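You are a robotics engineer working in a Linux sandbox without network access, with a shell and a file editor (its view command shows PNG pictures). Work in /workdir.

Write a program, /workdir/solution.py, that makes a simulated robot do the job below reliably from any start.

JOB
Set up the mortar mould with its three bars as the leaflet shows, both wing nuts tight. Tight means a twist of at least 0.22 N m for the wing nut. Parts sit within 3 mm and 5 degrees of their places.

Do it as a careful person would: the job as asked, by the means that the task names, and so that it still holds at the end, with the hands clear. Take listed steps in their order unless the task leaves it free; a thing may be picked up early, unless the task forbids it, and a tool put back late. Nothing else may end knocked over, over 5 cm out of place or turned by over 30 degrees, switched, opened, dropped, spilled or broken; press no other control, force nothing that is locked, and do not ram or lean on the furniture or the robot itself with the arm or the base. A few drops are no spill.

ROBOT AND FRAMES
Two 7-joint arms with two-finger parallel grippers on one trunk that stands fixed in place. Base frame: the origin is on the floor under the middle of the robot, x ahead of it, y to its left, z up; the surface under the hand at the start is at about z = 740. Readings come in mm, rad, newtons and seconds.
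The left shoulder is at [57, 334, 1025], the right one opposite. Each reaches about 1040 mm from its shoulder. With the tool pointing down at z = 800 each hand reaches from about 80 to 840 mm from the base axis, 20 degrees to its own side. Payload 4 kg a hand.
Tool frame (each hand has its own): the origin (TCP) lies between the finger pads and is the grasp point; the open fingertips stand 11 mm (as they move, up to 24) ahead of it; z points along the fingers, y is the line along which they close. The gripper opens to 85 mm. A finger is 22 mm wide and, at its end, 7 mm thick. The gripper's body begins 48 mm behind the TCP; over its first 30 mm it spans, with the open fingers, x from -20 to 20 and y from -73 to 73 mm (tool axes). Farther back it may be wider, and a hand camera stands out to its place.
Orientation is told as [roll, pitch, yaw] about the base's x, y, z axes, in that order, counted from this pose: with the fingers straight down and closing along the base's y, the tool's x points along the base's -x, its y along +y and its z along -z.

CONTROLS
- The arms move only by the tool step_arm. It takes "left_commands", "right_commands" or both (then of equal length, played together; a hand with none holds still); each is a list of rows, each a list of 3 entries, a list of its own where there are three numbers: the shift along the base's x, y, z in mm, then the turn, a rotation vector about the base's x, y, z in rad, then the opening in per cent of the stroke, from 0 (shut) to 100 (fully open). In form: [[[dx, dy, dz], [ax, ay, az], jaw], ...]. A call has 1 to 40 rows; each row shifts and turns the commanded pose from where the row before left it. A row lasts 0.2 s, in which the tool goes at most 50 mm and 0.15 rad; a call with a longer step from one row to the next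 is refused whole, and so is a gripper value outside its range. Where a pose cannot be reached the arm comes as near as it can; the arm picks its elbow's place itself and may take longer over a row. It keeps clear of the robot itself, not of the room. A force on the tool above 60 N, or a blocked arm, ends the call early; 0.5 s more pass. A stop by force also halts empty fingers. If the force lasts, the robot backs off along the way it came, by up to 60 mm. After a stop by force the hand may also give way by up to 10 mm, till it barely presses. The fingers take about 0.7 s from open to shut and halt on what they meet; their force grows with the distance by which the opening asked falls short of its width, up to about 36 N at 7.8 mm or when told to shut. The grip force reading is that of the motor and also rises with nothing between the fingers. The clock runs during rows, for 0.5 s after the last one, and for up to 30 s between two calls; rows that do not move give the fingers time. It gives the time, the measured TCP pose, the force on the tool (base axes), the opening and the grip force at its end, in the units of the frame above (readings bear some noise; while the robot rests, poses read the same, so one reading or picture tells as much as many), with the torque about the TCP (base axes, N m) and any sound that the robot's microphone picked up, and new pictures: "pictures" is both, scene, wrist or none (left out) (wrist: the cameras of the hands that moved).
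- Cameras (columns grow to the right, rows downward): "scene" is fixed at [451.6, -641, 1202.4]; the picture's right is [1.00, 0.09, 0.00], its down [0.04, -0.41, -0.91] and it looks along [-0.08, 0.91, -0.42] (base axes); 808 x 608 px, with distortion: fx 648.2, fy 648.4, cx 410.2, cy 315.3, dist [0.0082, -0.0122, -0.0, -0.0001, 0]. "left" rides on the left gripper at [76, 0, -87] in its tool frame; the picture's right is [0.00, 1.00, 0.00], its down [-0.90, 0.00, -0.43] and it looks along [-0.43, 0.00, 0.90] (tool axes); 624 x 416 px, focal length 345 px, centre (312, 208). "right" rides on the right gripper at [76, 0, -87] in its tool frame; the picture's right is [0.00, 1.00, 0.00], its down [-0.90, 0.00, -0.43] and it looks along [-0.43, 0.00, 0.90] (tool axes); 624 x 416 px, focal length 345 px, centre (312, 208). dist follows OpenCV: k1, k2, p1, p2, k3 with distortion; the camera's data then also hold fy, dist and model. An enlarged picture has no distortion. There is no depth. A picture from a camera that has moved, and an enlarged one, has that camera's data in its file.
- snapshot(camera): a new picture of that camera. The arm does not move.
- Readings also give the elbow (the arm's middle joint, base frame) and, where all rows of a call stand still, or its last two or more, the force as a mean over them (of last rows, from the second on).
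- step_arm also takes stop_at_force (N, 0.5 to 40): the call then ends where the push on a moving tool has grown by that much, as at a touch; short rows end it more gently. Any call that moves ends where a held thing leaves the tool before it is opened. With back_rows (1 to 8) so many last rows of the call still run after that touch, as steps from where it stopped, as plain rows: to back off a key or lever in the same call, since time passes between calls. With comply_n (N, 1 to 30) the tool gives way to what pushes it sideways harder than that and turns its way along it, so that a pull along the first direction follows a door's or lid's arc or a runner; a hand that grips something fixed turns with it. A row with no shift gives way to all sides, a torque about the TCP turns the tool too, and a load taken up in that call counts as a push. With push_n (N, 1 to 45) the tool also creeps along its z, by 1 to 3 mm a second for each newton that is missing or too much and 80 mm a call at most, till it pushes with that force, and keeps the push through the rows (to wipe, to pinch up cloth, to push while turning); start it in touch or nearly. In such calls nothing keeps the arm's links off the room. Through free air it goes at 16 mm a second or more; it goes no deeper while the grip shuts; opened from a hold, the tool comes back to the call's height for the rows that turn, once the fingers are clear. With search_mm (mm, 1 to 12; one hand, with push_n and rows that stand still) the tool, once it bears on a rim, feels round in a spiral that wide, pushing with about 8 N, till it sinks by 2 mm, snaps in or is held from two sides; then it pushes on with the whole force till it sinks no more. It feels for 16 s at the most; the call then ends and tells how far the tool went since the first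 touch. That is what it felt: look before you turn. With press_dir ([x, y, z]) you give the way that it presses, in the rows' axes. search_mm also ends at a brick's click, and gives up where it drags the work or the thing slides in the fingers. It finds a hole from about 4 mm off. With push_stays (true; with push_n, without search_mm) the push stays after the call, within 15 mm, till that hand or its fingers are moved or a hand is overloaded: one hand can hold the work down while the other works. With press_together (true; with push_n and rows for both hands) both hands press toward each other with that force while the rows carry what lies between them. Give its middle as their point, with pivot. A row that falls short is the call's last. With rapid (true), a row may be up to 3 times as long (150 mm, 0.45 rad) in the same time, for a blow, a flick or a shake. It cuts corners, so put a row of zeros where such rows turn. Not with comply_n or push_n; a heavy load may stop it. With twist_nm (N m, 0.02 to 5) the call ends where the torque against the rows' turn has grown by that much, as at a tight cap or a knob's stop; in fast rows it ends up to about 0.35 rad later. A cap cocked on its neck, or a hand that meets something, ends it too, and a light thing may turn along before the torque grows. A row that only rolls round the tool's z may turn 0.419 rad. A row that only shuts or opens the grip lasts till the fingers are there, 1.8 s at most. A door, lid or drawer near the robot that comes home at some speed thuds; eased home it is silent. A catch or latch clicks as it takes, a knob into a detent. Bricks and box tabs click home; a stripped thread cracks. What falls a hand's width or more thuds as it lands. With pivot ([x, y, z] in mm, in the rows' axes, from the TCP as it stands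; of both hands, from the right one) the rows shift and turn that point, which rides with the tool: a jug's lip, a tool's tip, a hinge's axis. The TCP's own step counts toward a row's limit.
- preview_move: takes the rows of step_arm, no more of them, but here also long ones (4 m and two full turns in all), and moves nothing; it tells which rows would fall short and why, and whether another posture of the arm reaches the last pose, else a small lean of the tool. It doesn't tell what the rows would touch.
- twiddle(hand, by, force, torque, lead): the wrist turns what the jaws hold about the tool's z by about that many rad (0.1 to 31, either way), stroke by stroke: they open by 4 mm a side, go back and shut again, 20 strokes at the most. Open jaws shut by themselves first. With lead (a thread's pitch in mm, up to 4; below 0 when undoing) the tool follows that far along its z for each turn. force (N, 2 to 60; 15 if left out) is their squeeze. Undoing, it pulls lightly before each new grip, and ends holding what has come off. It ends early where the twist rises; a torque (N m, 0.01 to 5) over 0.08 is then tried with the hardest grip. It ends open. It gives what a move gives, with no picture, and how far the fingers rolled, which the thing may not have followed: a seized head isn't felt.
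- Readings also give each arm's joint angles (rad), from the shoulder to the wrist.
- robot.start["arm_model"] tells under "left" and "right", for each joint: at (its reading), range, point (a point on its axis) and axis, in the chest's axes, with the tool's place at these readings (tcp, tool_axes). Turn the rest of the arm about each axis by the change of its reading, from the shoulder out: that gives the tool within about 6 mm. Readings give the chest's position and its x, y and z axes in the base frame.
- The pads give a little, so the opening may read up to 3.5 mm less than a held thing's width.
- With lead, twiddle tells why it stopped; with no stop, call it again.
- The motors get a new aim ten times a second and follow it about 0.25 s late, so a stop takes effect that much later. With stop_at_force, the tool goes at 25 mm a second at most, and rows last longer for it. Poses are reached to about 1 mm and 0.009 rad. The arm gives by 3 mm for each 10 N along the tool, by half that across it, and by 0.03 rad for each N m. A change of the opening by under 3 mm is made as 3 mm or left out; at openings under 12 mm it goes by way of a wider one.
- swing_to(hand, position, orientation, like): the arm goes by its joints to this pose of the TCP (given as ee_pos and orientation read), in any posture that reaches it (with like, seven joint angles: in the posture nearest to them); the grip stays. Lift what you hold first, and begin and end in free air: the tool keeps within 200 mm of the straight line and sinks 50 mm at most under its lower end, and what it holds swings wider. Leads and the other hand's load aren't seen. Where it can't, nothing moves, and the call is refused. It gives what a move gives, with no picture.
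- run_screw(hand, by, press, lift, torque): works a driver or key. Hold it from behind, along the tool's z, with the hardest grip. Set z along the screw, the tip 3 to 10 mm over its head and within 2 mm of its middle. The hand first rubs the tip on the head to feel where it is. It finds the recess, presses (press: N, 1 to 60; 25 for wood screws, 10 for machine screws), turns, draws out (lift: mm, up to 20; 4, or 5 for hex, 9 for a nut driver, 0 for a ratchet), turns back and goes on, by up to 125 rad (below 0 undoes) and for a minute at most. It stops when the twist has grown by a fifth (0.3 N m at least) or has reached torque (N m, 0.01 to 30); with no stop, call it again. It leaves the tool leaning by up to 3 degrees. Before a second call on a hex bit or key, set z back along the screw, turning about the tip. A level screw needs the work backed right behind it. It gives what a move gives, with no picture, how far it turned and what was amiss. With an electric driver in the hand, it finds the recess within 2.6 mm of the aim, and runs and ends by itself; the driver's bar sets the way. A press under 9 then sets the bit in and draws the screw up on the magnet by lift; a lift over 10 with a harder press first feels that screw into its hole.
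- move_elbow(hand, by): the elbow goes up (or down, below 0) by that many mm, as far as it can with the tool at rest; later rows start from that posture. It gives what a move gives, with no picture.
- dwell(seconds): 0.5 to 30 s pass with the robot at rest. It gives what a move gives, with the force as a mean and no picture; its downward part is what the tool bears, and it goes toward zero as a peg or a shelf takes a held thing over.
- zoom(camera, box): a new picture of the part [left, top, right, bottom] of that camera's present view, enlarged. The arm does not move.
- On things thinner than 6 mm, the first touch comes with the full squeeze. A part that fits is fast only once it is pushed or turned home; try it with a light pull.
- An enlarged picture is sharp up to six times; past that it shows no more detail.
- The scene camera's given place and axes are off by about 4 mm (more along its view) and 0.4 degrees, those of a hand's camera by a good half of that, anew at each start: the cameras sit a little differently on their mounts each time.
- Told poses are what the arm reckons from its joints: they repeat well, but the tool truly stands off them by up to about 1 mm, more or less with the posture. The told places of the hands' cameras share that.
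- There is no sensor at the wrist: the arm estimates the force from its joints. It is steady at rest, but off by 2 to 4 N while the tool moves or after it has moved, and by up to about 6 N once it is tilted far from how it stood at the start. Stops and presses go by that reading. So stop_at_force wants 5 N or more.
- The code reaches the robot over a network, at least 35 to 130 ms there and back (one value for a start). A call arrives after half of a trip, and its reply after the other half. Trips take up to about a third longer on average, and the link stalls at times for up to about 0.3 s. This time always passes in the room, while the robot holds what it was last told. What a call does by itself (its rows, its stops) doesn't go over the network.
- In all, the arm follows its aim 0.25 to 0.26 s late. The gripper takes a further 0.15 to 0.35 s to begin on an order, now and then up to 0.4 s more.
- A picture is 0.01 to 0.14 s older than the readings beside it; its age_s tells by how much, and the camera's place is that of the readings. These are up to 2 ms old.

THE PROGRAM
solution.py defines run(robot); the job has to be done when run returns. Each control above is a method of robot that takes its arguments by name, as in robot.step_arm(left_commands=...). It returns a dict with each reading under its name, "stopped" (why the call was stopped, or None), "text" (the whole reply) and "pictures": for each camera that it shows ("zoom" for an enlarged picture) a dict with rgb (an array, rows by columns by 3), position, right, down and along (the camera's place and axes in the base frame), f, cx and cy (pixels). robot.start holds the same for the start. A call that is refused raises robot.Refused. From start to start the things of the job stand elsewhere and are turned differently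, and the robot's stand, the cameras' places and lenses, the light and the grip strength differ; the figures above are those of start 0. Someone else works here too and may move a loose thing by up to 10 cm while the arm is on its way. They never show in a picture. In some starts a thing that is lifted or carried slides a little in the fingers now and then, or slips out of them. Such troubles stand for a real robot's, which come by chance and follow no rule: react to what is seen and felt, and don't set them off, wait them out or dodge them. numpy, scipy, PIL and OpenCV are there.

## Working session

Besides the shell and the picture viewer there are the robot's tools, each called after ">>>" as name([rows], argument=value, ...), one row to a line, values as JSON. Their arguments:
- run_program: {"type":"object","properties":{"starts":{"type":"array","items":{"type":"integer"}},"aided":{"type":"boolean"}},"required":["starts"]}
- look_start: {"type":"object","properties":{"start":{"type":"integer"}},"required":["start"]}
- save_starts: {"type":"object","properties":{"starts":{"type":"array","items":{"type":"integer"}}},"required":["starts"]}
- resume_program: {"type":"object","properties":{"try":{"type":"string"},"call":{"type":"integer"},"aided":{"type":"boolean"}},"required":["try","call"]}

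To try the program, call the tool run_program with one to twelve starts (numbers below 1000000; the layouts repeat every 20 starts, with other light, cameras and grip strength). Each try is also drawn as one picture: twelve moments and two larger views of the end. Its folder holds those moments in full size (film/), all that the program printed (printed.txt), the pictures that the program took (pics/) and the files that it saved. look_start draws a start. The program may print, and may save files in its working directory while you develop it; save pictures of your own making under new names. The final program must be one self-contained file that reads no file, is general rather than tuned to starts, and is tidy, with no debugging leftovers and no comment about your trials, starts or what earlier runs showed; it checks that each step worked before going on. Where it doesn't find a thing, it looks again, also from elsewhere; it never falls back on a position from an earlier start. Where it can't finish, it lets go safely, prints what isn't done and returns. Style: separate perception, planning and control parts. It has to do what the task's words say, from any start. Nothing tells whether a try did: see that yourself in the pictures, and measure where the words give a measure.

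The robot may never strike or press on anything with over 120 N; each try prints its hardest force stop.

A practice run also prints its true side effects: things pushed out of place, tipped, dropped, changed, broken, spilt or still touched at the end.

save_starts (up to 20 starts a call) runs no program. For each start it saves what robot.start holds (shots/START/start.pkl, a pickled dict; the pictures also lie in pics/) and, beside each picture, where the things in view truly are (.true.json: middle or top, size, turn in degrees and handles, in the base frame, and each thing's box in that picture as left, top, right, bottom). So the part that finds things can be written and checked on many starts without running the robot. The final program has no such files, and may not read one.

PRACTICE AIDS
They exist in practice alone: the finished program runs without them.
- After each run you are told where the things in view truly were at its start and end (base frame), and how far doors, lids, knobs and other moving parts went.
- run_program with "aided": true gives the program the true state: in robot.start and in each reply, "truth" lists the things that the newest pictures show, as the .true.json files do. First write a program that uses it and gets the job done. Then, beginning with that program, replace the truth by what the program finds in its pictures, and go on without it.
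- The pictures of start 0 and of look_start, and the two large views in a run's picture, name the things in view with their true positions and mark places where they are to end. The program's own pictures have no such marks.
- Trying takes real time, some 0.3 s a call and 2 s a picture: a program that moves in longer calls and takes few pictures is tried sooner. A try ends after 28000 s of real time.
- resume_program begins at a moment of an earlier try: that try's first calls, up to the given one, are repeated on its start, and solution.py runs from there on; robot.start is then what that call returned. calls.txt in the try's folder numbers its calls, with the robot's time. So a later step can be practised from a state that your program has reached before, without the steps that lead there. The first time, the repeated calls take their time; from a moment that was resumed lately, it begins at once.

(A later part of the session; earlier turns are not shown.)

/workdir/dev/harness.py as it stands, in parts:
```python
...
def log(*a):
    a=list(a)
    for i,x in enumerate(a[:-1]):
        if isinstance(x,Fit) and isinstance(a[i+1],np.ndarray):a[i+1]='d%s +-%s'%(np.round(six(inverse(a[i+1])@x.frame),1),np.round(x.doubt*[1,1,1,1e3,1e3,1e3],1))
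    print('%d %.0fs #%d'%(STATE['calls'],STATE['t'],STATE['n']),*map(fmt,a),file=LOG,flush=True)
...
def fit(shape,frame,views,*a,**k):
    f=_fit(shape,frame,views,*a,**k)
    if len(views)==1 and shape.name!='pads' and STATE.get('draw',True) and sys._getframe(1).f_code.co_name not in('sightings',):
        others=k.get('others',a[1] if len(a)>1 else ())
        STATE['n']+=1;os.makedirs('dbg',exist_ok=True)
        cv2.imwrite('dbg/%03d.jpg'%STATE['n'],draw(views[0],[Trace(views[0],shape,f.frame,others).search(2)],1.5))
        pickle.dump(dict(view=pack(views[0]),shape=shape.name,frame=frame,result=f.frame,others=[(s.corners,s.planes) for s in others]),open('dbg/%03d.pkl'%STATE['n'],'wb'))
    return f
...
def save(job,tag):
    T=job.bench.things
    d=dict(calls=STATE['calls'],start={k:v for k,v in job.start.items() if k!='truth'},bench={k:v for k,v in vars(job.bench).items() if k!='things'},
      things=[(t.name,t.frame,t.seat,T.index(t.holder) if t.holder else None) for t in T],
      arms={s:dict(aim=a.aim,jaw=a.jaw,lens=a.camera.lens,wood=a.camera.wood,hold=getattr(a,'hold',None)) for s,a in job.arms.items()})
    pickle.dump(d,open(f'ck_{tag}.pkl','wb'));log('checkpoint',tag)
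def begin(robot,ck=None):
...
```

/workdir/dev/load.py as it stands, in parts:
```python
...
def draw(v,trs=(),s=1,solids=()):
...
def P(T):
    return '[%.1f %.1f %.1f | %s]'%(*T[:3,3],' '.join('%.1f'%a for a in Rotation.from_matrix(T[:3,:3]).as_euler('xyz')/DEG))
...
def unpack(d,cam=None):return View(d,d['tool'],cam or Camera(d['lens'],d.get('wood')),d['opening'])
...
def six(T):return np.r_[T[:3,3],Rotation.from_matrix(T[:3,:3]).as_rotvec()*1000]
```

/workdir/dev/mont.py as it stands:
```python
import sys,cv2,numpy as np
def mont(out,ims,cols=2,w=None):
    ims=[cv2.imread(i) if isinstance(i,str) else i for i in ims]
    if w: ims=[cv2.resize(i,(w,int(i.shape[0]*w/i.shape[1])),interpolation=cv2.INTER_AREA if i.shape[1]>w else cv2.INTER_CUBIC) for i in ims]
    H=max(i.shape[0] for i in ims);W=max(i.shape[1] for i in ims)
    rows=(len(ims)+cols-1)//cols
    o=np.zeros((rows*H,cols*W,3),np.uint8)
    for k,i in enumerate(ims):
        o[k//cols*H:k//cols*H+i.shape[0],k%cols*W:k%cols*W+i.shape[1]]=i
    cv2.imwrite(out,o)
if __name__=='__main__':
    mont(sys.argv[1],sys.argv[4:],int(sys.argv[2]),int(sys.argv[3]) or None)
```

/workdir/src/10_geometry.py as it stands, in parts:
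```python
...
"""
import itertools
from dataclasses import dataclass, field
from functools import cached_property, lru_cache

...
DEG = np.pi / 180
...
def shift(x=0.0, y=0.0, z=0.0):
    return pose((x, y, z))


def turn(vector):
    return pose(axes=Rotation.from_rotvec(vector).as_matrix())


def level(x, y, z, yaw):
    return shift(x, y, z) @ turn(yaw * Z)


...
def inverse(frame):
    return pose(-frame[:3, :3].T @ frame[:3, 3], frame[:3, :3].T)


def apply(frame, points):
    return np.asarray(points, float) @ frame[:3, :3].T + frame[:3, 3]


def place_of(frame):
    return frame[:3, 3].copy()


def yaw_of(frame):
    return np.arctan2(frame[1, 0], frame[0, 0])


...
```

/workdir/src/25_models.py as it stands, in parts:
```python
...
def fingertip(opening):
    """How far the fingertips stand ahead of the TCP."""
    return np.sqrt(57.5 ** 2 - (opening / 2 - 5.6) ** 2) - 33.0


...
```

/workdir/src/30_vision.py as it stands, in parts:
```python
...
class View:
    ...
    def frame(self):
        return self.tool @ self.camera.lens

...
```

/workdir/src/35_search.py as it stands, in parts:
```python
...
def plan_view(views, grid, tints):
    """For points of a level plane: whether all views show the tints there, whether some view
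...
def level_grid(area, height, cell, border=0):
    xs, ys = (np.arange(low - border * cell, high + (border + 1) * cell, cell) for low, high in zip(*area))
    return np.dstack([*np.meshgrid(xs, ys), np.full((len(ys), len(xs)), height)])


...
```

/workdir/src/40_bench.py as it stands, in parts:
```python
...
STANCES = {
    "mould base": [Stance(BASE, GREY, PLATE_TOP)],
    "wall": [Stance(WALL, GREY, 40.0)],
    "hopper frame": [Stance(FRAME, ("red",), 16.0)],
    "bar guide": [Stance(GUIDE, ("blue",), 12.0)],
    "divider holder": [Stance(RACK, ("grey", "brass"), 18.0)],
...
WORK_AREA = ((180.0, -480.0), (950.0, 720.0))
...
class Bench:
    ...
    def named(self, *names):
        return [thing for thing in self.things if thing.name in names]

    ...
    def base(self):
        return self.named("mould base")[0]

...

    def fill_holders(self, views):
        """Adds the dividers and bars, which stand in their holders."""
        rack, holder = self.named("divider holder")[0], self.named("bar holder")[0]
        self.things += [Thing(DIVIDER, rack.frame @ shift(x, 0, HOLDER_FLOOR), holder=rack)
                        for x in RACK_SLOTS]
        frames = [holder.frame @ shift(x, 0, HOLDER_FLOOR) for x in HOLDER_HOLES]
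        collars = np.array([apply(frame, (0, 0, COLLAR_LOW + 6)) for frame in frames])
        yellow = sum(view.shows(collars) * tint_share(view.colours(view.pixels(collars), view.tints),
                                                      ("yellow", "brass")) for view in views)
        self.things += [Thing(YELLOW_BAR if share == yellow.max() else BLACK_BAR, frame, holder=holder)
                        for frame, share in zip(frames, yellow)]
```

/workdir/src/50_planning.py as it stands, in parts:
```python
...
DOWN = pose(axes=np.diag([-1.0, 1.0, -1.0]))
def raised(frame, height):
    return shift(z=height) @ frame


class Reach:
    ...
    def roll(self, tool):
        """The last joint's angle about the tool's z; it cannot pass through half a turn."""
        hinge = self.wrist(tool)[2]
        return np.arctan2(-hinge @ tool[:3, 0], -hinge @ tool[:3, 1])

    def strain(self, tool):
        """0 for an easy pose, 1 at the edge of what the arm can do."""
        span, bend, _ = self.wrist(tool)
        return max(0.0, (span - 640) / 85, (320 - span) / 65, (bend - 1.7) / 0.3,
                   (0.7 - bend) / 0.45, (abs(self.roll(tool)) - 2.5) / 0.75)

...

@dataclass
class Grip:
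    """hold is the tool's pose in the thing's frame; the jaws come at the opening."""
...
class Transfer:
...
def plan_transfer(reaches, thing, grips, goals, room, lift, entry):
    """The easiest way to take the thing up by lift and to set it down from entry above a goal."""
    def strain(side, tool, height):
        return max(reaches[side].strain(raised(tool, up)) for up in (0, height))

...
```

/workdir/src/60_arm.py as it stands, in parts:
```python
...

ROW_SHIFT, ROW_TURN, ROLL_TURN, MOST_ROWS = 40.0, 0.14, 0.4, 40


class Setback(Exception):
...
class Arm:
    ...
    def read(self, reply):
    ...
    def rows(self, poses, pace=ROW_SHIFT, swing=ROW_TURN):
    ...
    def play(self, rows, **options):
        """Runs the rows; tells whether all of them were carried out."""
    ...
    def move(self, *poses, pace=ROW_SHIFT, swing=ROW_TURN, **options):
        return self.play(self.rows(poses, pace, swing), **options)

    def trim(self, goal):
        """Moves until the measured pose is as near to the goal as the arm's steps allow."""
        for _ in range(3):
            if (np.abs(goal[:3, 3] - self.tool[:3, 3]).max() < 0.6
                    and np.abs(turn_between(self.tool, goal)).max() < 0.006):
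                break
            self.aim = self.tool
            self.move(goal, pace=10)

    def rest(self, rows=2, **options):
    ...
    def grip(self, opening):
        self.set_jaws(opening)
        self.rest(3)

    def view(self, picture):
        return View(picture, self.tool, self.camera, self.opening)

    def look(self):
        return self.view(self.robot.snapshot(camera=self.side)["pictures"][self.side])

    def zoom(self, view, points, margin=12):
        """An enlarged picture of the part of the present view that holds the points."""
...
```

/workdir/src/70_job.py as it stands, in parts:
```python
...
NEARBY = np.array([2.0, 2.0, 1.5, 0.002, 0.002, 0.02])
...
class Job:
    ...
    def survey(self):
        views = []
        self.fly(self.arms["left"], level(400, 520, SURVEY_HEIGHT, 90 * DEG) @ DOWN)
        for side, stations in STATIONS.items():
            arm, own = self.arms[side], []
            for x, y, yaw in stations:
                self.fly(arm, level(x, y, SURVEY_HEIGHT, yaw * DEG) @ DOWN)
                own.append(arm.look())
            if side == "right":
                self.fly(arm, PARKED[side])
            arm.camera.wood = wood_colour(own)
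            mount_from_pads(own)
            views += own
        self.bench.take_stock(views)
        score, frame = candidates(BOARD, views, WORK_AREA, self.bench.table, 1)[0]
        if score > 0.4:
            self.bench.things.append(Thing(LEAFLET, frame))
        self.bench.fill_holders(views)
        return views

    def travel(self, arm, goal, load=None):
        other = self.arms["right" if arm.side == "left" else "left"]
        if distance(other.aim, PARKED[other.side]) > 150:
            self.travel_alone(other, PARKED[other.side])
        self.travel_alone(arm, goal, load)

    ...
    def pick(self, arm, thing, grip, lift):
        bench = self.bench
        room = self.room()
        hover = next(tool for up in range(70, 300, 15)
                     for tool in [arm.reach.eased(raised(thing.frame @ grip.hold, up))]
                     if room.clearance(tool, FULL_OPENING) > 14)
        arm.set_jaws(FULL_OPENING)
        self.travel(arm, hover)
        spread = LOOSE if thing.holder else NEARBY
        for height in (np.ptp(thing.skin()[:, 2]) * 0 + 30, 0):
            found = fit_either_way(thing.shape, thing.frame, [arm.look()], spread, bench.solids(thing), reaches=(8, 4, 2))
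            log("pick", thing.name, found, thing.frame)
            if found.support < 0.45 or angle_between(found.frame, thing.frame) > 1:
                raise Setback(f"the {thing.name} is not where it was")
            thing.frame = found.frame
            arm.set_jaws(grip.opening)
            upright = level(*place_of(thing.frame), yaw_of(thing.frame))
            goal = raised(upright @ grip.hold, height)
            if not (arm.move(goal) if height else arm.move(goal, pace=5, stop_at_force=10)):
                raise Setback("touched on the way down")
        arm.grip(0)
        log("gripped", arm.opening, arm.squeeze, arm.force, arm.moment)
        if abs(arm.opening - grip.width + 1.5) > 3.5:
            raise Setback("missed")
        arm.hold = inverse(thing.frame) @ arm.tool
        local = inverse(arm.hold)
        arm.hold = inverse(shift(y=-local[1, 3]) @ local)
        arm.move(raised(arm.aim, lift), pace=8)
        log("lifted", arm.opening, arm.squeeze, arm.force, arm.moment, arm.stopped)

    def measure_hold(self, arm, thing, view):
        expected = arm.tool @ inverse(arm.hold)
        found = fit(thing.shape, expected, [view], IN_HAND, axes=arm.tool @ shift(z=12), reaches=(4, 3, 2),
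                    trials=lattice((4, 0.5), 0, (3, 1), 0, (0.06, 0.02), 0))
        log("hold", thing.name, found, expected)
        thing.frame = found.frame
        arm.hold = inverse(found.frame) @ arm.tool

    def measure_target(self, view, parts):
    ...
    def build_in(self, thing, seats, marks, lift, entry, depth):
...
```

View /workdir/pics/a.png

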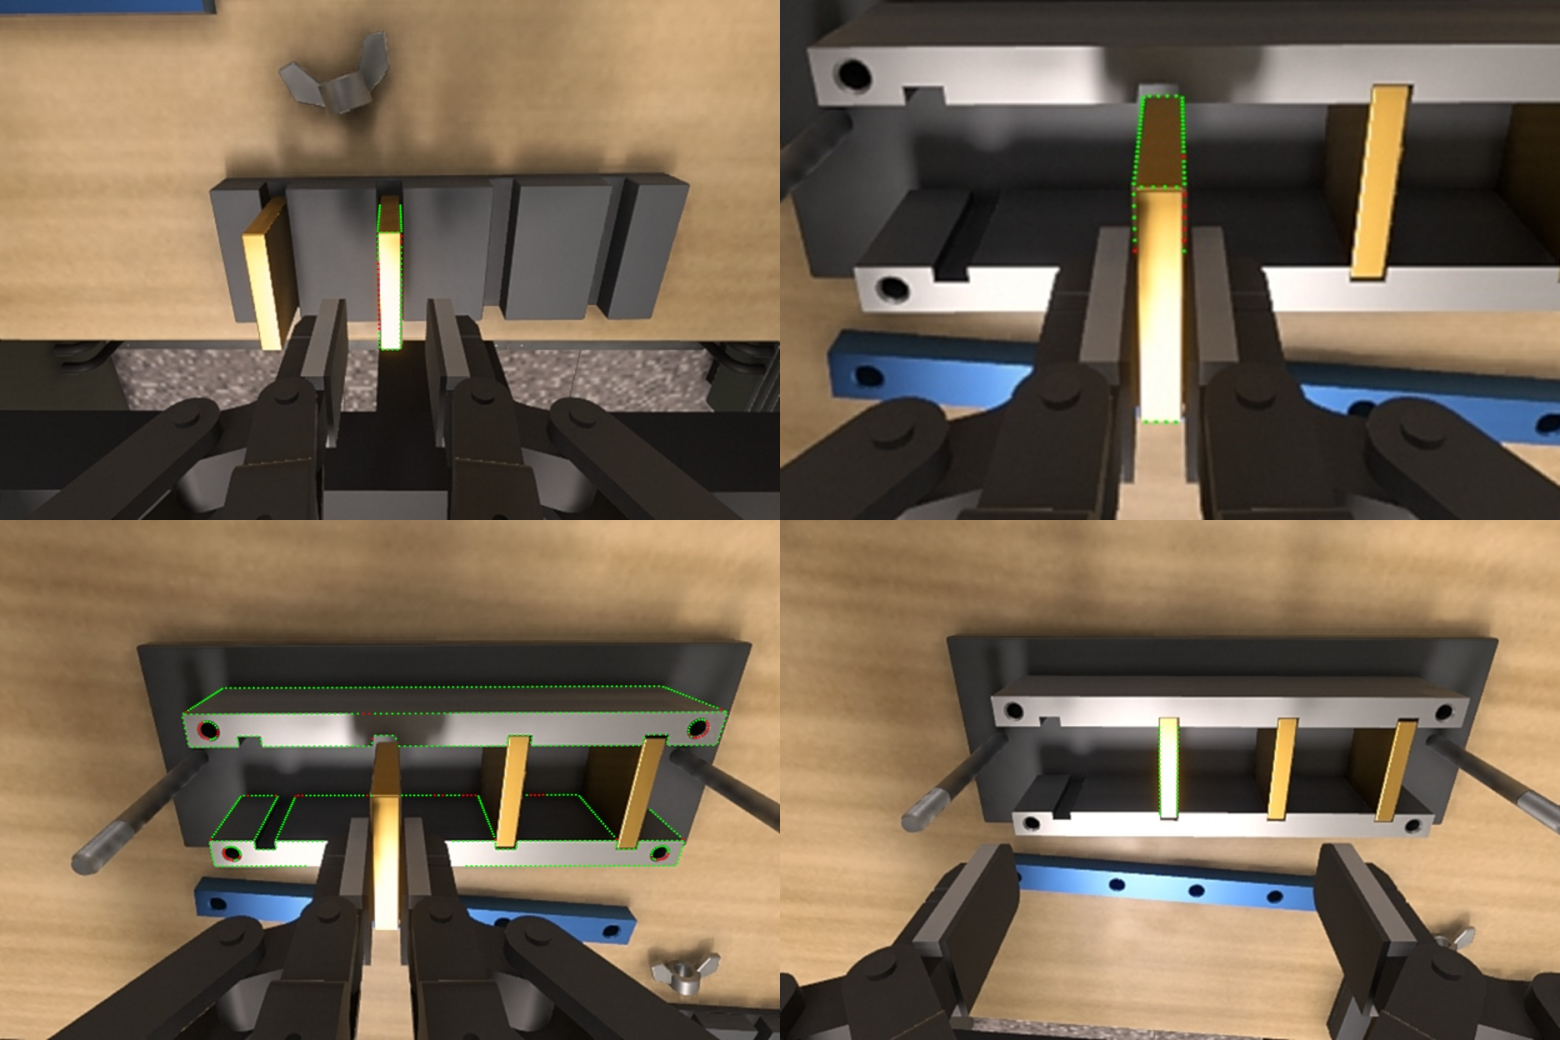

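```bash
cd /workdir; python3 - <<'E'
p='src/60_arm.py';s=open(p).read()
s=s.replace('''        return self.view(self.robot.snapshot(camera=self.side)["pictures"][self.side])
''','''        time.sleep(SETTLING)
        reply = self.robot.snapshot(camera=self.side)
        self.read(reply)
        return self.view(reply["pictures"][self.side])
''').replace('''            self.move(goal, pace=10)
''','''            self.move(goal, goal, pace=10)
''').replace('MOST_ROWS = 40.0, 0.14, 0.4, 40\n','MOST_ROWS = 40.0, 0.14, 0.4, 40\nSETTLING = 0.35\n')
open(p,'w').write(s)
p='src/10_geometry.py';s=open(p).read()
s=s.replace('import itertools\n','import itertools\nimport time\n')
open(p,'w').write(s)
p='src/50_planning.py';s=open(p).read()
s=s.replace('''@dataclass
class Transfer:''','''def corner_grips(rest, contact, yaws, width, tilts, spare=12.0):
    """Grips on a thing that lies as rest says, with the low corner of the pads round the contact
    point. The hand leans toward the thing's top, so that leaning it back stands the thing up."""
    grips, top = [], rest[:3, 2]
    for yaw, tilt in itertools.product(yaws, tilts):
        lean = tilt * DEG * np.sign((turn(yaw * DEG * Z) @ DOWN)[:3, 0] @ -top)
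        tool = level(*apply(rest, contact), yaw * DEG) @ DOWN @ turn(lean * Y)
        tool = tool @ shift(x=np.sign(tool[2, 0]) * 6.0 * min(1.0, tilt / 30))
        lowest = tool[2, 3] + fingertip(width) * tool[2, 2] - 11.0 * abs(tool[2, 0])
        hold = inverse(rest) @ tool @ shift(z=(1.5 - lowest) / tool[2, 2])
        grips.append(Grip(hold, width, width + spare, abs(tilt - 40) / 40))
    return grips


@dataclass
class Transfer:''')
open(p,'w').write(s)
p='src/40_bench.py';s=open(p).read()
s=s.replace('''    def fill_holders(''','''    def map_table(self, views):
        """Notes the spots that have bare wood all round them."""
        grid = level_grid(WORK_AREA, self.table, 5.0)
        bare = plan_view(views, grid, ("wood",))[..., 0] > 0.3
        room = ndimage.distance_transform_edt(np.pad(ndimage.binary_closing(bare), 1))[1:-1, 1:-1] * 5.0
        self.spots = grid[::6, ::6][room[::6, ::6] > 45]

    def fill_holders(''')
open(p,'w').write(s)
p='src/70_job.py';s=open(p).read()
s=s.replace('''        self.bench.fill_holders(views)
''','''        self.bench.fill_holders(views)
        self.bench.map_table(views)
''').replace('''            upright = level(*place_of(thing.frame), yaw_of(thing.frame))
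            goal = raised(upright @ grip.hold, height)
''','''            goal = raised(thing.frame @ grip.hold, height)
''')
s+='''
    def stand_up(self, nut):
        bench = self.bench
        room = self.room(nut)
        gaps = np.array([np.linalg.norm((room.points - spot)[:, :2], axis=1).min() for spot in bench.spots])
        cost = (np.linalg.norm(bench.spots - place_of(nut.frame), axis=1) / 300
                + np.linalg.norm((bench.spots[:, :2] - (430, 50)) / (150, 400), axis=1) ** 2
                + np.maximum(110 - gaps, 0) / 20)
        goals = [level(*spot, yaw * DEG) for spot in bench.spots[np.argsort(cost)[:6]] for yaw in range(0, 360, 30)]
        rest = STANCES["wing nut"][0].rest
        grips = corner_grips(rest, (0, 0, 19.5), (90, 270), 39.6, (30, 35, 40, 45, 50, 55))
        plan = plan_transfer({side: arm.reach for side, arm in self.arms.items()}, nut, grips, goals, room, 20, 20)
        log("plan", plan.side, plan.cost, P(plan.grip.hold), P(nut.frame @ plan.grip.hold), P(goals[plan.goal] @ plan.grip.hold))
        arm, goal = self.arms[plan.side], goals[plan.goal]
        self.pick(arm, nut, plan.grip, 20)
        self.measure_hold(arm, nut, arm.look())
        self.travel(arm, raised(goal, 15) @ arm.hold, nut)
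        self.measure_hold(arm, nut, arm.look())
        arm.move(raised(goal, 4) @ arm.hold)
        arm.move(raised(goal, 0.5) @ arm.hold, pace=1.5, stop_at_force=6)
        log("set", arm.force, arm.stopped)
        arm.grip(plan.grip.opening)
        nut.frame = goal
        arm.move(raised(arm.aim, 40), pace=10)
        found = fit(NUT, nut.frame, [arm.look()], NEARBY * (1, 1, 1, 1, 1, 5), reaches=(8, 4, 2))
        log("check", found, nut.frame)
        nut.frame = found.frame
'''
open(p,'w').write(s)
E
cat > solution.py <<'E'
exec(open('/workdir/dev/harness.py').read())
def run(robot):
    job=begin(robot,'/workdir/runs/013_start0/ck_dividers.pkl');b=job.bench
    try:
        V=[unpack(d) for d in pickle.load(open('/workdir/runs/011_start0/survey.pkl','rb'))];b.map_table(V)
        marks=[b.base]+b.named('wall')
        job.build_in(b.named('hopper frame')[0],[level(0,0,52,yaw) for yaw in(0,np.pi)],marks,15,44,44)
        job.build_in(b.named('bar guide')[0],[level(0,0,68,yaw) for yaw in(0,np.pi)],[b.base]+b.named('hopper frame'),15,28,28)
        save(job,'guide')
        job.stand_up(b.named('wing nut')[0])
        save(job,'nut')
    except Exception:log(traceback.format_exc())
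E
```

```text
(no output)
```

>>> resume_program(try="runs/013_start0", call=127)

```text
start 0: the program ran to its end; ended at 217 s after 4 calls; force stops 0; side effects: none; picture: runs/014_start0/film.png
truly, at the start (base frame, mm): mould base middle [516.0, 250.0, 788.0], turned -84.0 degrees; grooved wall middle [373.0, 548.0, 760.0], turned -71.0 degrees; grooved wall middle [444.0, 570.0, 760.0], turned -94.0 degrees; brass divider middle [323.0, 109.0, 766.0], turned -89.0 degrees; brass divider middle [324.0, 65.0, 766.0], turned -89.0 degrees; brass divider middle [324.0, 21.0, 766.0], turned -89.0 degrees; brass divider middle [325.0, -23.0, 766.0], turned -89.0 degrees; red hopper frame middle [610.0, 574.0, 748.0], turned -88.0 degrees; blue bar guide middle [419.0, 248.0, 746.0], turned -90.0 degrees; black collared bar middle [595.0, -29.0, 788.0], turned -97.0 degrees; yellow collared bar middle [588.0, -83.0, 788.0], turned -97.0 degrees; black collared bar middle [602.0, 26.0, 788.0], turned -97.0 degrees; wing nut middle [391.0, 83.0, 748.0], turned 108.0 degrees; wing nut middle [370.0, -115.0, 748.0], turned -126.0 degrees; bar holder middle [595.0, -29.0, 756.0], turned -97.0 degrees; leaflet middle [825.0, 236.0, 873.0], turned -81.0 degrees
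truly, at the end (base frame, mm): mould base middle [516.0, 250.0, 788.0], turned -84.0 degrees; grooved wall middle [490.0, 248.0, 772.0], turned -85.0 degrees; grooved wall middle [542.0, 253.0, 772.0], turned 96.0 degrees; brass divider middle [509.0, 322.0, 772.0], turned -85.0 degrees; brass divider middle [514.0, 275.0, 772.0], turned -84.0 degrees; brass divider middle [519.0, 227.0, 772.0], turned -85.0 degrees; brass divider middle [523.0, 178.0, 772.0], turned -84.0 degrees; red hopper frame middle [610.0, 574.0, 748.0], turned -88.0 degrees; blue bar guide middle [419.0, 248.0, 746.0], turned -90.0 degrees; black collared bar middle [595.0, -29.0, 788.0], turned -97.0 degrees; yellow collared bar middle [588.0, -83.0, 788.0], turned -97.0 degrees; wing nut middle [391.0, 83.0, 748.0], turned 108.0 degrees; wing nut middle [370.0, -115.0, 748.0], turned -126.0 degrees; leaflet middle [825.0, 236.0, 873.0], turned -81.0 degrees
```

```bash
cd /workdir; ./lg
```

```text
129 212s #0 plan hopper frame left 0.00 [0.0 0.0 24.0 | 180.0 0.0 180.0]
131 216s #0 Traceback (most recent call last):
 File "solution.py", line 7, in run
 job.build_in(b.named('hopper frame')[0],[level(0,0,52,yaw) for yaw in(0,np.pi)],marks,15,44,44)
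 ~~~~~~~~~~~~^^^^^^^^^^^^^^^^^^^^^^^^^^^^^^^^^^^^^^^^^^^^^^^^^^^^^^^^^^^^^^^^^^^^^^^^^^^^^^^^^^^
 File "/workdir/src/70_job.py", line 120, in build_in
 self.pick(arm, thing, plan.grip, lift)
 ~~~~~~~~~^^^^^^^^^^^^^^^^^^^^^^^^^^^^^
 File "/workdir/src/70_job.py", line 75, in pick
 found = fit_either_way(thing.shape, thing.frame, [arm.look()], spread, bench.solids(thing), reaches=(8, 4, 2))
 ~~~~~~~~^^
 File "/workdir/src/60_arm.py", line 84, in look
 self.read(reply)
 ~~~~~~~~~^^^^^^^
 File "/workdir/src/60_arm.py", line 27, in read
 axes = Rotation.from_euler("xyz", value("orientation")).as_matrix()
 ~~~~~^^^^^^^^^^^^^^^
 File "/workdir/src/60_arm.py", line 26, in <lambda>
 value = lambda name: reply[f"{self.side}_{name}"]
 ~~~~~^^^^^^^^^^^^^^^^^^^^^^^
KeyError: 'left_orientation'
```

```bash
cd /workdir; python3 - <<'E'
p='src/60_arm.py';s=open(p).read()
s=s.replace('''        time.sleep(SETTLING)
        reply = self.robot.snapshot(camera=self.side)
        self.read(reply)
        return self.view(reply["pictures"][self.side])
''','''        return self.view(self.robot.snapshot(camera=self.side)["pictures"][self.side])
''').replace('''            self.move(goal, goal, pace=10)
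''','''            self.move(goal, pace=10)
''').replace('SETTLING = 0.35\n','').replace('''        return self.play(self.rows(poses, pace, swing), **options)
''','''        """Goes through the poses and waits at the last one until the arm has settled."""
        return self.play(self.rows([*poses, poses[-1], poses[-1]], pace, swing), **options)
''')
open(p,'w').write(s)
p='src/10_geometry.py';s=open(p).read()
s=s.replace('import time\n','')
open(p,'w').write(s)
p='solution.py';s=open(p).read()
s=s.replace('''        marks=''','''        a=job.arms['left'];g=a.aim
        for k in(0,1,2,0,1,2):
            g2=shift(30*(1 if a.aim[0,3]<g[0,3]+15 else 0),0,0)@g
            a.play(a.rows([g2]*(k+1)));t=a.tool;a.rest(3);log('settle',k,six(inverse(a.tool)@t))
        marks=''')
open(p,'w').write(s)
E
```

```text
(no output)
```

>>> resume_program(try="runs/013_start0", call=127)

```text
start 0: the program ran to its end; ended at 314 s after 64 calls; force stops 0; side effects: none; picture: runs/015_start0/film.png
truly, at the start (base frame, mm): mould base middle [516.0, 250.0, 788.0], turned -84.0 degrees; grooved wall middle [373.0, 548.0, 760.0], turned -71.0 degrees; grooved wall middle [444.0, 570.0, 760.0], turned -94.0 degrees; brass divider middle [323.0, 109.0, 766.0], turned -89.0 degrees; brass divider middle [324.0, 65.0, 766.0], turned -89.0 degrees; brass divider middle [324.0, 21.0, 766.0], turned -89.0 degrees; brass divider middle [325.0, -23.0, 766.0], turned -89.0 degrees; red hopper frame middle [610.0, 574.0, 748.0], turned -88.0 degrees; blue bar guide middle [419.0, 248.0, 746.0], turned -90.0 degrees; black collared bar middle [595.0, -29.0, 788.0], turned -97.0 degrees; yellow collared bar middle [588.0, -83.0, 788.0], turned -97.0 degrees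; black collared bar middle [602.0, 26.0, 788.0], turned -97.0 degrees; wing nut middle [391.0, 83.0, 748.0], turned 108.0 degrees; wing nut middle [370.0, -115.0, 748.0], turned -126.0 degrees; bar holder middle [595.0, -29.0, 756.0], turned -97.0 degrees; leaflet middle [825.0, 236.0, 873.0], turned -81.0 degrees
truly, at the end (base frame, mm): mould base middle [516.0, 250.0, 788.0], turned -84.0 degrees; grooved wall middle [490.0, 248.0, 772.0], turned -85.0 degrees; grooved wall middle [542.0, 253.0, 772.0], turned 96.0 degrees; brass divider middle [509.0, 322.0, 772.0], turned -85.0 degrees; brass divider middle [514.0, 275.0, 772.0], turned -84.0 degrees; brass divider middle [519.0, 227.0, 772.0], turned -85.0 degrees; brass divider middle [523.0, 178.0, 772.0], turned -84.0 degrees; red hopper frame middle [516.0, 250.0, 800.0], turned -85.0 degrees; blue bar guide middle [517.0, 251.0, 814.0], turned -84.0 degrees; black collared bar middle [595.0, -29.0, 788.0], turned -97.0 degrees; yellow collared bar middle [588.0, -83.0, 788.0], turned -97.0 degrees; wing nut middle [391.0, 83.0, 748.0], turned 108.0 degrees; wing nut middle [419.0, -148.0, 750.0], turned 121.0 degrees; divider holder middle [324.0, 43.0, 749.0], turned -89.0 degrees; bar holder middle [595.0, -29.0, 756.0], turned -97.0 degrees
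```

```bash
cd /workdir; ./lg
```

```text
131 214s #0 settle 0 [ 0.31 0.02 0.7 -1. -4. -0.03]
133 216s #0 settle 1 [ 0. -0.1 -0.4 -0. 2. 0.02]
135 219s #0 settle 2 [ 0. -0. 0.3 1. -2. -0.01]
137 221s #0 settle 0 [-0.19 -0.12 -0.2 1. 4. 0.03]
139 223s #0 settle 1 [-0.02 0.2 0.3 0. -2. -0.02]
141 225s #0 settle 2 [-0.1 -0.01 -0.2 -0. 2. 0.02]
141 225s #0 plan hopper frame left 0.00 [0.0 0.0 24.0 | 180.0 0.0 180.0]
143 230s #1 pick hopper frame sup 0.89 n394 d[ 0.2 -0. -0.3 0. 1. -0.2] +-[0. 0.2 0.2 1.6 1.9 0.9]
145 231s #2 pick hopper frame sup 0.91 n377 d[ 0.2 -0.2 0.2 -0.2 1. -1.9] +-[0. 0.1 0.1 1.4 1.9 0.7]
147 236s #2 gripped 56.00 35.70 [2.1 0.2 0.5] [-0.09 0.25 0.21]
148 237s #2 lifted 56.00 35.20 [ 0.8 1.8 -2.6] [-0.19 0.05 -0.08] None
150 241s #3 hold hopper frame sup 0.95 n307 d[-0.1 -0.1 0.1 0.9 0.8 0.5] +-[0.1 0. 0.1 2.8 1.4 0.6]
150 241s #4 target 3 sup 0.81 n585 d[ 0.1 0.4 -0.2 0.6 1. -0.3] +-[0.1 0.2 0.3 1.8 1.7 0.8]
154 245s #5 hold hopper frame sup 0.96 n307 d[0. 0. 0. 0.6 0.2 0.2] +-[0.1 0. 0.1 2.8 1.4 0.6]
154 245s #6 target 3 sup 0.82 n459 d[ 0.1 -0.2 -0.1 0.3 1. 1.2] +-[0.1 0.2 0.3 1.7 1.6 0.8]
155 246s #6 aimed [-0.18 0.46 -0.56 -2. -5.05 4.73] [ 1.7 0.6 -2.8]
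156 252s #6 down False -0.24 [ 1.9 0.3 -1. ] [0.1 0.16 0.21] TOUCH@26
160 256s #7 check hopper frame sup 0.93 n386 d[-0.4 0. 0.1 0.2 1.3 -3.7] +-[0.1 0.1 0.2 2.5 5.5 0.8]
160 256s #7 plan bar guide left 0.50 [0.0 0.0 27.4 | 180.0 0.0 180.0]
162 258s #8 pick bar guide sup 0.90 n224 d[0.2 0.3 0.9 0. 0. 0.6] +-[0.1 0.3 0.5 1.9 2. 0.9]
164 260s #9 pick bar guide sup 0.90 n222 d[-0.1 -0.1 -0.1 0. 0.5 -1. ] +-[0.1 0.3 0.3 1.7 2. 0.8]
166 264s #9 gripped 18.10 36.10 [1.5 1.4 0.9] [-0.08 0.24 0.13]
167 265s #9 lifted 18.10 36.00 [ 1.5 0.5 -1.1] [-0.03 0.07 -0.05] None
169 268s #10 hold bar guide sup 0.89 n146 d[-0.4 -0. -1.8 -0. 10.3 0.9] +-[0.2 0.1 0.4 4. 5.2 0.9]
169 268s #11 target 2 sup 0.86 n247 d[-0.2 0.2 -0.4 0.5 -0.3 -3.2] +-[0.1 0.2 0.3 1.8 1.4 1.4]
171 269s #12 hold bar guide sup 0.88 n147 d[ 0. -0. -0.1 -0. -0.7 0.1] +-[0.2 0.1 0.4 4. 5.1 0.9]
171 269s #13 target 2 sup 0.86 n296 d[-0.1 -0.1 0.2 -0.1 -0.2 -0.3] +-[0.1 0.2 0.2 1.6 1.4 1.2]
171 269s #13 aimed [-0.1 -0.08 0.24 -5.24 0.57 -0.43] [0.6 1. 0.4]
172 274s #13 down True 0.96 [-0.2 0. 4.2] [-0.18 0.14 0.26] None
176 278s #14 check bar guide sup 0.91 n215 d[-0. -0.5 1.4 1.2 4.3 0.9] +-[ 0.2 0.3 0.7 5.4 18.7 0.9]
176 278s #14 checkpoint guide
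176 278s #14 plan left 1.10 [-0.0 17.6 26.4 | -180.0 -50.0 -90.0] [358.2 -106.1 765.7 | -180.0 40.0 145.7] [404.8 -158.8 766.4 | -180.0 -50.0 30.0]
178 293s #15 pick wing nut sup 0.68 n226 d[ 0.3 -0.6 -0.2 0.1 -9.8 -0. ] +-[ 0.6 0.4 0.6 2. 2. 10.6]
180 294s #16 pick wing nut sup 0.69 n222 d[-0.2 0.3 -0.6 -0.1 4.9 0. ] +-[ 0.6 0.5 0.4 2. 2. 10.9]
182 298s #16 gripped 40.00 35.70 [1.4 0.5 0.8] [ 0.09 0.12 -0.05]
183 300s #16 lifted 40.00 36.40 [ 1.9 -0.7 -0.1] [ 0.18 0.12 -0.09] None
184 300s #17 hold wing nut sup 0.78 n203 d[ 0.5 0.6 0.6 -10.4 -1. 1.5] +-[0.4 0.1 0.6 3.8 9.9 3.7]
186 308s #18 hold wing nut sup 0.71 n203 d[ 0.1 -0.2 -0.2 -0.7 -0.1 0. ] +-[ 0.5 0.1 0.8 3.8 11.3 3.6]
188 311s #18 set [ 0.8 -0.1 2.1] None
191 314s #19 check sup 0.71 n182 d[ 2.1 -0.4 -0.8 0. 0.1 10.5] +-[ 0.2 0.1 1. 2. 2. 12.4]
191 314s #19 checkpoint nut
```

```bash
cd /workdir; python3 dev/mont.py pics/a.png 2 780 runs/015_start0/dbg/{016,017,018,019}.jpg
```

```text
(no output)
```

View /workdir/pics/a.png

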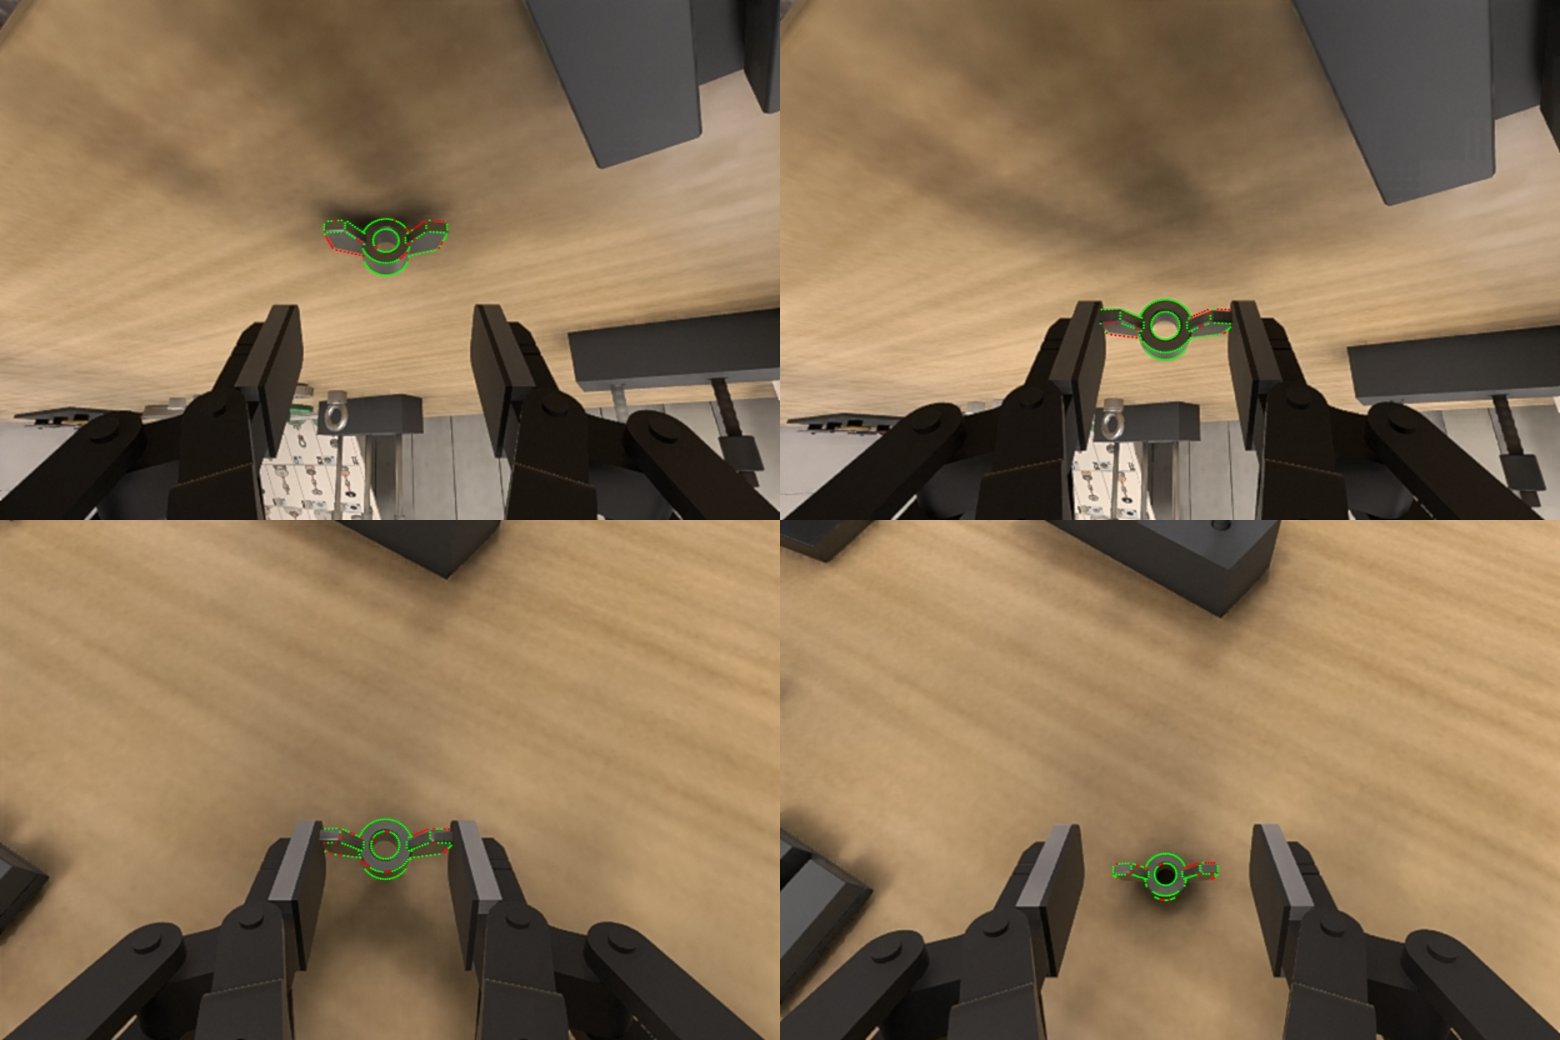

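```bash
cd /workdir; cat > solution.py <<'E'
exec(open('/workdir/dev/harness.py').read())
def run(robot):
    job=begin(robot,'/workdir/runs/015_start0/ck_nut.pkl');b=job.bench
    try:
        nut=b.named('wing nut')[0];arm=job.arms['left'];grip=GRIPS['wing nut'][0]
        if arm.reach.strain(nut.frame@grip.hold)>0.3:grip=GRIPS['wing nut'][1]
        job.pick(arm,nut,grip,15)
        yaw=min(np.arange(0,360,5)*DEG,key=lambda y:abs(arm.reach.roll(b.base.frame@level(110,0,96,y)@grip.hold)+2.0))
        seat=level(110,0,96,yaw)
        above=lambda h:raised(b.base.frame@seat,h)@arm.hold
        job.travel(arm,above(15),nut)
        marks=[b.base]+b.named('hopper frame','bar guide')
        for h in(3,3):
            v=arm.look();job.measure_hold(arm,nut,v);job.measure_target(v,marks);arm.trim(above(h))
        z=arm.zoom(v,apply(b.base.frame,[(110,0,96),(110,0,120),(110,0,80)]),30);cv2.imwrite('z0.png',draw(z))
        st=lambda tag:log(tag,six(inverse(b.base.frame@seat)@arm.tool@inverse(arm.hold)),arm.force,arm.moment,'q7',arm.joints[6],arm.opening,arm.stopped)
        st('aimed');save(job,'over')
        arm.move(above(-12),pace=1,stop_at_force=6);st('touch')
        cv2.imwrite('z1.png',draw(arm.zoom(v,apply(b.base.frame,[(110,0,96),(110,0,120),(110,0,80)]),30)))
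        for k in range(4):
            arm.play([[[0,0,0],[0,0,-0.25],0]]*4,push_n=5);st('turn')
        log(arm.text)
        arm.aim=arm.tool;arm.move(raised(arm.tool,5),pace=1,stop_at_force=6);st('pull')
        cv2.imwrite('z2.png',draw(arm.look()))
        save(job,'started')
    except Exception:log(traceback.format_exc())
E
```

```text
(no output)
```

>>> resume_program(try="runs/015_start0", call=191)

```text
start 0: the program ran to its end; ended at 321 s after 4 calls; force stops 0; side effects: none; picture: runs/016_start0/film.png
truly, at the start (base frame, mm): mould base middle [516.0, 250.0, 788.0], turned -84.0 degrees; grooved wall middle [373.0, 548.0, 760.0], turned -71.0 degrees; grooved wall middle [444.0, 570.0, 760.0], turned -94.0 degrees; brass divider middle [323.0, 109.0, 766.0], turned -89.0 degrees; brass divider middle [324.0, 65.0, 766.0], turned -89.0 degrees; brass divider middle [324.0, 21.0, 766.0], turned -89.0 degrees; brass divider middle [325.0, -23.0, 766.0], turned -89.0 degrees; red hopper frame middle [610.0, 574.0, 748.0], turned -88.0 degrees; blue bar guide middle [419.0, 248.0, 746.0], turned -90.0 degrees; black collared bar middle [595.0, -29.0, 788.0], turned -97.0 degrees; yellow collared bar middle [588.0, -83.0, 788.0], turned -97.0 degrees; black collared bar middle [602.0, 26.0, 788.0], turned -97.0 degrees; wing nut middle [391.0, 83.0, 748.0], turned 108.0 degrees; wing nut middle [370.0, -115.0, 748.0], turned -126.0 degrees; bar holder middle [595.0, -29.0, 756.0], turned -97.0 degrees; leaflet middle [825.0, 236.0, 873.0], turned -81.0 degrees
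truly, at the end (base frame, mm): mould base middle [516.0, 250.0, 788.0], turned -84.0 degrees; grooved wall middle [490.0, 248.0, 772.0], turned -84.0 degrees; grooved wall middle [542.0, 253.0, 772.0], turned 96.0 degrees; brass divider middle [514.0, 275.0, 772.0], turned -84.0 degrees; brass divider middle [519.0, 227.0, 772.0], turned -85.0 degrees; brass divider middle [523.0, 178.0, 772.0], turned -84.0 degrees; red hopper frame middle [517.0, 250.0, 800.0], turned -84.0 degrees; black collared bar middle [595.0, -29.0, 788.0], turned -97.0 degrees; yellow collared bar middle [588.0, -83.0, 788.0], turned -97.0 degrees; wing nut middle [391.0, 83.0, 748.0], turned 108.0 degrees; wing nut middle [382.0, -97.0, 748.0], turned -104.0 degrees; bar holder middle [595.0, -29.0, 756.0], turned -97.0 degrees; divider holder middle [324.0, 43.0, 749.0], turned -89.0 degrees
```

```bash
cd /workdir; ./lg; d=$(ls -d runs/* | tail -1); python3 dev/mont.py pics/a.png 3 520 $d/dbg/{002,005,006}.jpg $d/z?.png
```

```text
195 321s #1 pick wing nut sup 0.00 n171 d[-0.3 -0. -0.1 0. -0. -0. ] +-[ 1.8 1.4 1.5 2. 2. 20. ]
195 321s #1 Traceback (most recent call last):
 File "solution.py", line 7, in run
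 job.pick(arm,nut,grip,15)
 ~~~~~~~~^^^^^^^^^^^^^^^^^
 File "/workdir/src/70_job.py", line 78, in pick
 raise Setback(f"the {thing.name} is not where it was")
<run_path>.Setback: the wing nut is not where it was
[ WARN:0@0.008] global loadsave.cpp:275 findDecoder imread_('runs/016_start0/dbg/002.jpg'): can't open/read file: check file path/integrity
[ WARN:0@0.008] global loadsave.cpp:275 findDecoder imread_('runs/016_start0/dbg/005.jpg'): can't open/read file: check file path/integrity
[ WARN:0@0.008] global loadsave.cpp:275 findDecoder imread_('runs/016_start0/dbg/006.jpg'): can't open/read file: check file path/integrity
[ WARN:0@0.008] global loadsave.cpp:275 findDecoder imread_('runs/016_start0/z?.png'): can't open/read file: check file path/integrity
Traceback (most recent call last):
  File "/workdir/dev/mont.py", line 12, in <module>
    mont(sys.argv[1],sys.argv[4:],int(sys.argv[2]),int(sys.argv[3]) or None)
    ~~~~^^^^^^^^^^^^^^^^^^^^^^^^^^^^^^^^^^^^^^^^^^^^^^^^^^^^^^^^^^^^^^^^^^^^
  File "/workdir/dev/mont.py", line 4, in mont
    if w: ims=[cv2.resize(i,(w,int(i.shape[0]*w/i.shape[1])),interpolation=cv2.INTER_AREA if i.shape[1]>w else cv2.INTER_CUBIC) for i in ims]
                                   ^^^^^^^
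AttributeError: 'NoneType' object has no attribute 'shape'
```

View /workdir/pics/a.png

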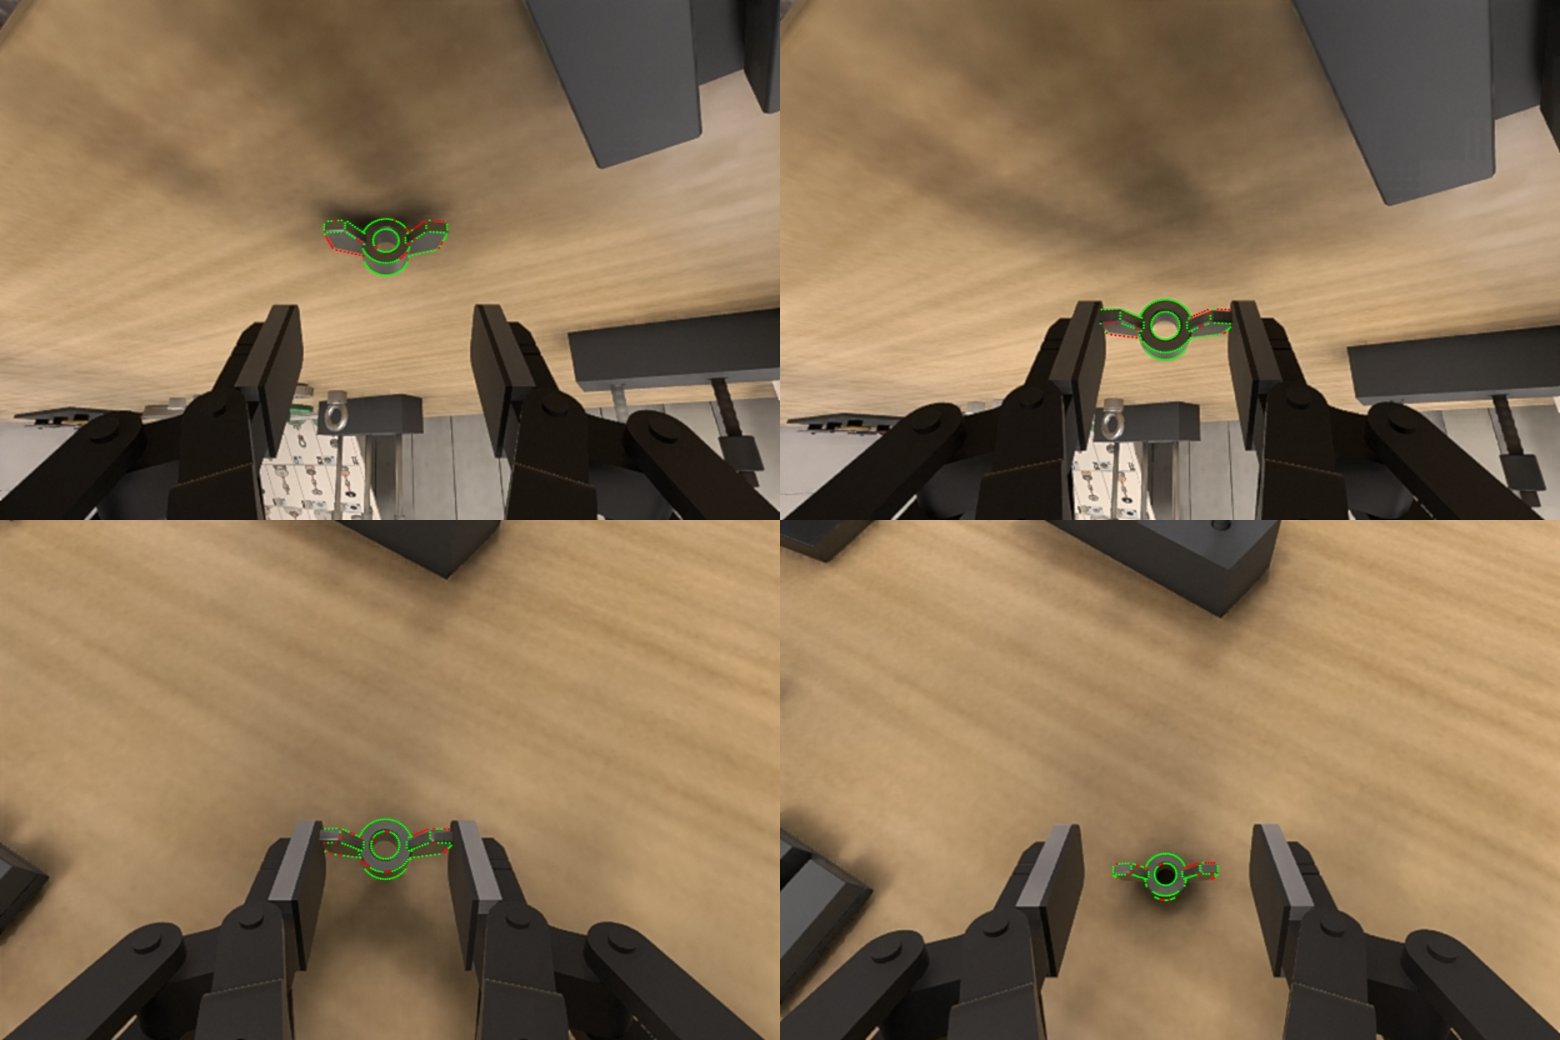

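```bash
cd /workdir; ls runs/016_start0/film runs/015_start0/film; sed -n '126,132p;174,196p' runs/016_start0/calls.txt | tr '\n' ';'; echo; sed -n '126,132p;174,196p' runs/015_start0/calls.txt | tr '\n' ';'; cat runs/016_start0/printed.txt
```

```text
runs/015_start0/film:
00_210s.png
01_222s.png
02_222s.png
03_233s.png
04_246s.png
05_260s.png
06_260s.png
07_274s.png
08_293s.png
09_308s.png
10_308s.png
11_314s.png

runs/016_start0/film:
00_210s.png
01_222s.png
02_222s.png
03_233s.png
04_246s.png
05_259s.png
06_259s.png
07_273s.png
08_292s.png
09_307s.png
10_307s.png
11_321s.png
126 210.4 s step_arm;127 210.5 s snapshot;128 211.3 s step_arm;129 212.1 s step_arm;130 213.3 s step_arm;131 214.4 s step_arm;132 215.4 s step_arm;174 275.7 s step_arm;175 277.4 s step_arm;176 277.4 s snapshot;177 291.8 s step_arm;178 291.9 s snapshot;179 293.2 s step_arm;180 293.3 s snapshot;181 295.5 s step_arm;182 297.4 s step_arm;183 299.0 s step_arm;184 299.1 s snapshot;185 307.4 s step_arm;186 307.4 s snapshot;187 308.7 s step_arm;188 310.2 s step_arm;189 312.0 s step_arm;190 313.7 s step_arm;191 313.8 s snapshot;192 314.6 s step_arm;193 315.3 s step_arm;194 321.1 s step_arm;195 321.1 s snapshot;
126 210.4 s step_arm;127 210.5 s snapshot;128 211.3 s step_arm;129 212.1 s step_arm;130 213.3 s step_arm;131 214.4 s step_arm;132 215.4 s step_arm;174 276.7 s step_arm;175 278.4 s step_arm;176 278.4 s snapshot;177 292.9 s step_arm;178 292.9 s snapshot;179 294.3 s step_arm;180 294.4 s snapshot;181 296.6 s step_arm;182 298.3 s step_arm;183 299.9 s step_arm;184 299.9 s snapshot;185 308.2 s step_arm;186 308.3 s snapshot;187 309.5 s step_arm;188 311.1 s step_arm;189 312.6 s step_arm;190 314.4 s step_arm;191 314.4 s snapshot;
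```

```bash
cd /workdir; python3 dev/mont.py pics/a.png 3 520 runs/015_start0/film/{08,09,11}* runs/016_start0/film/{08,09,11}*
```

```text
(no output)
```

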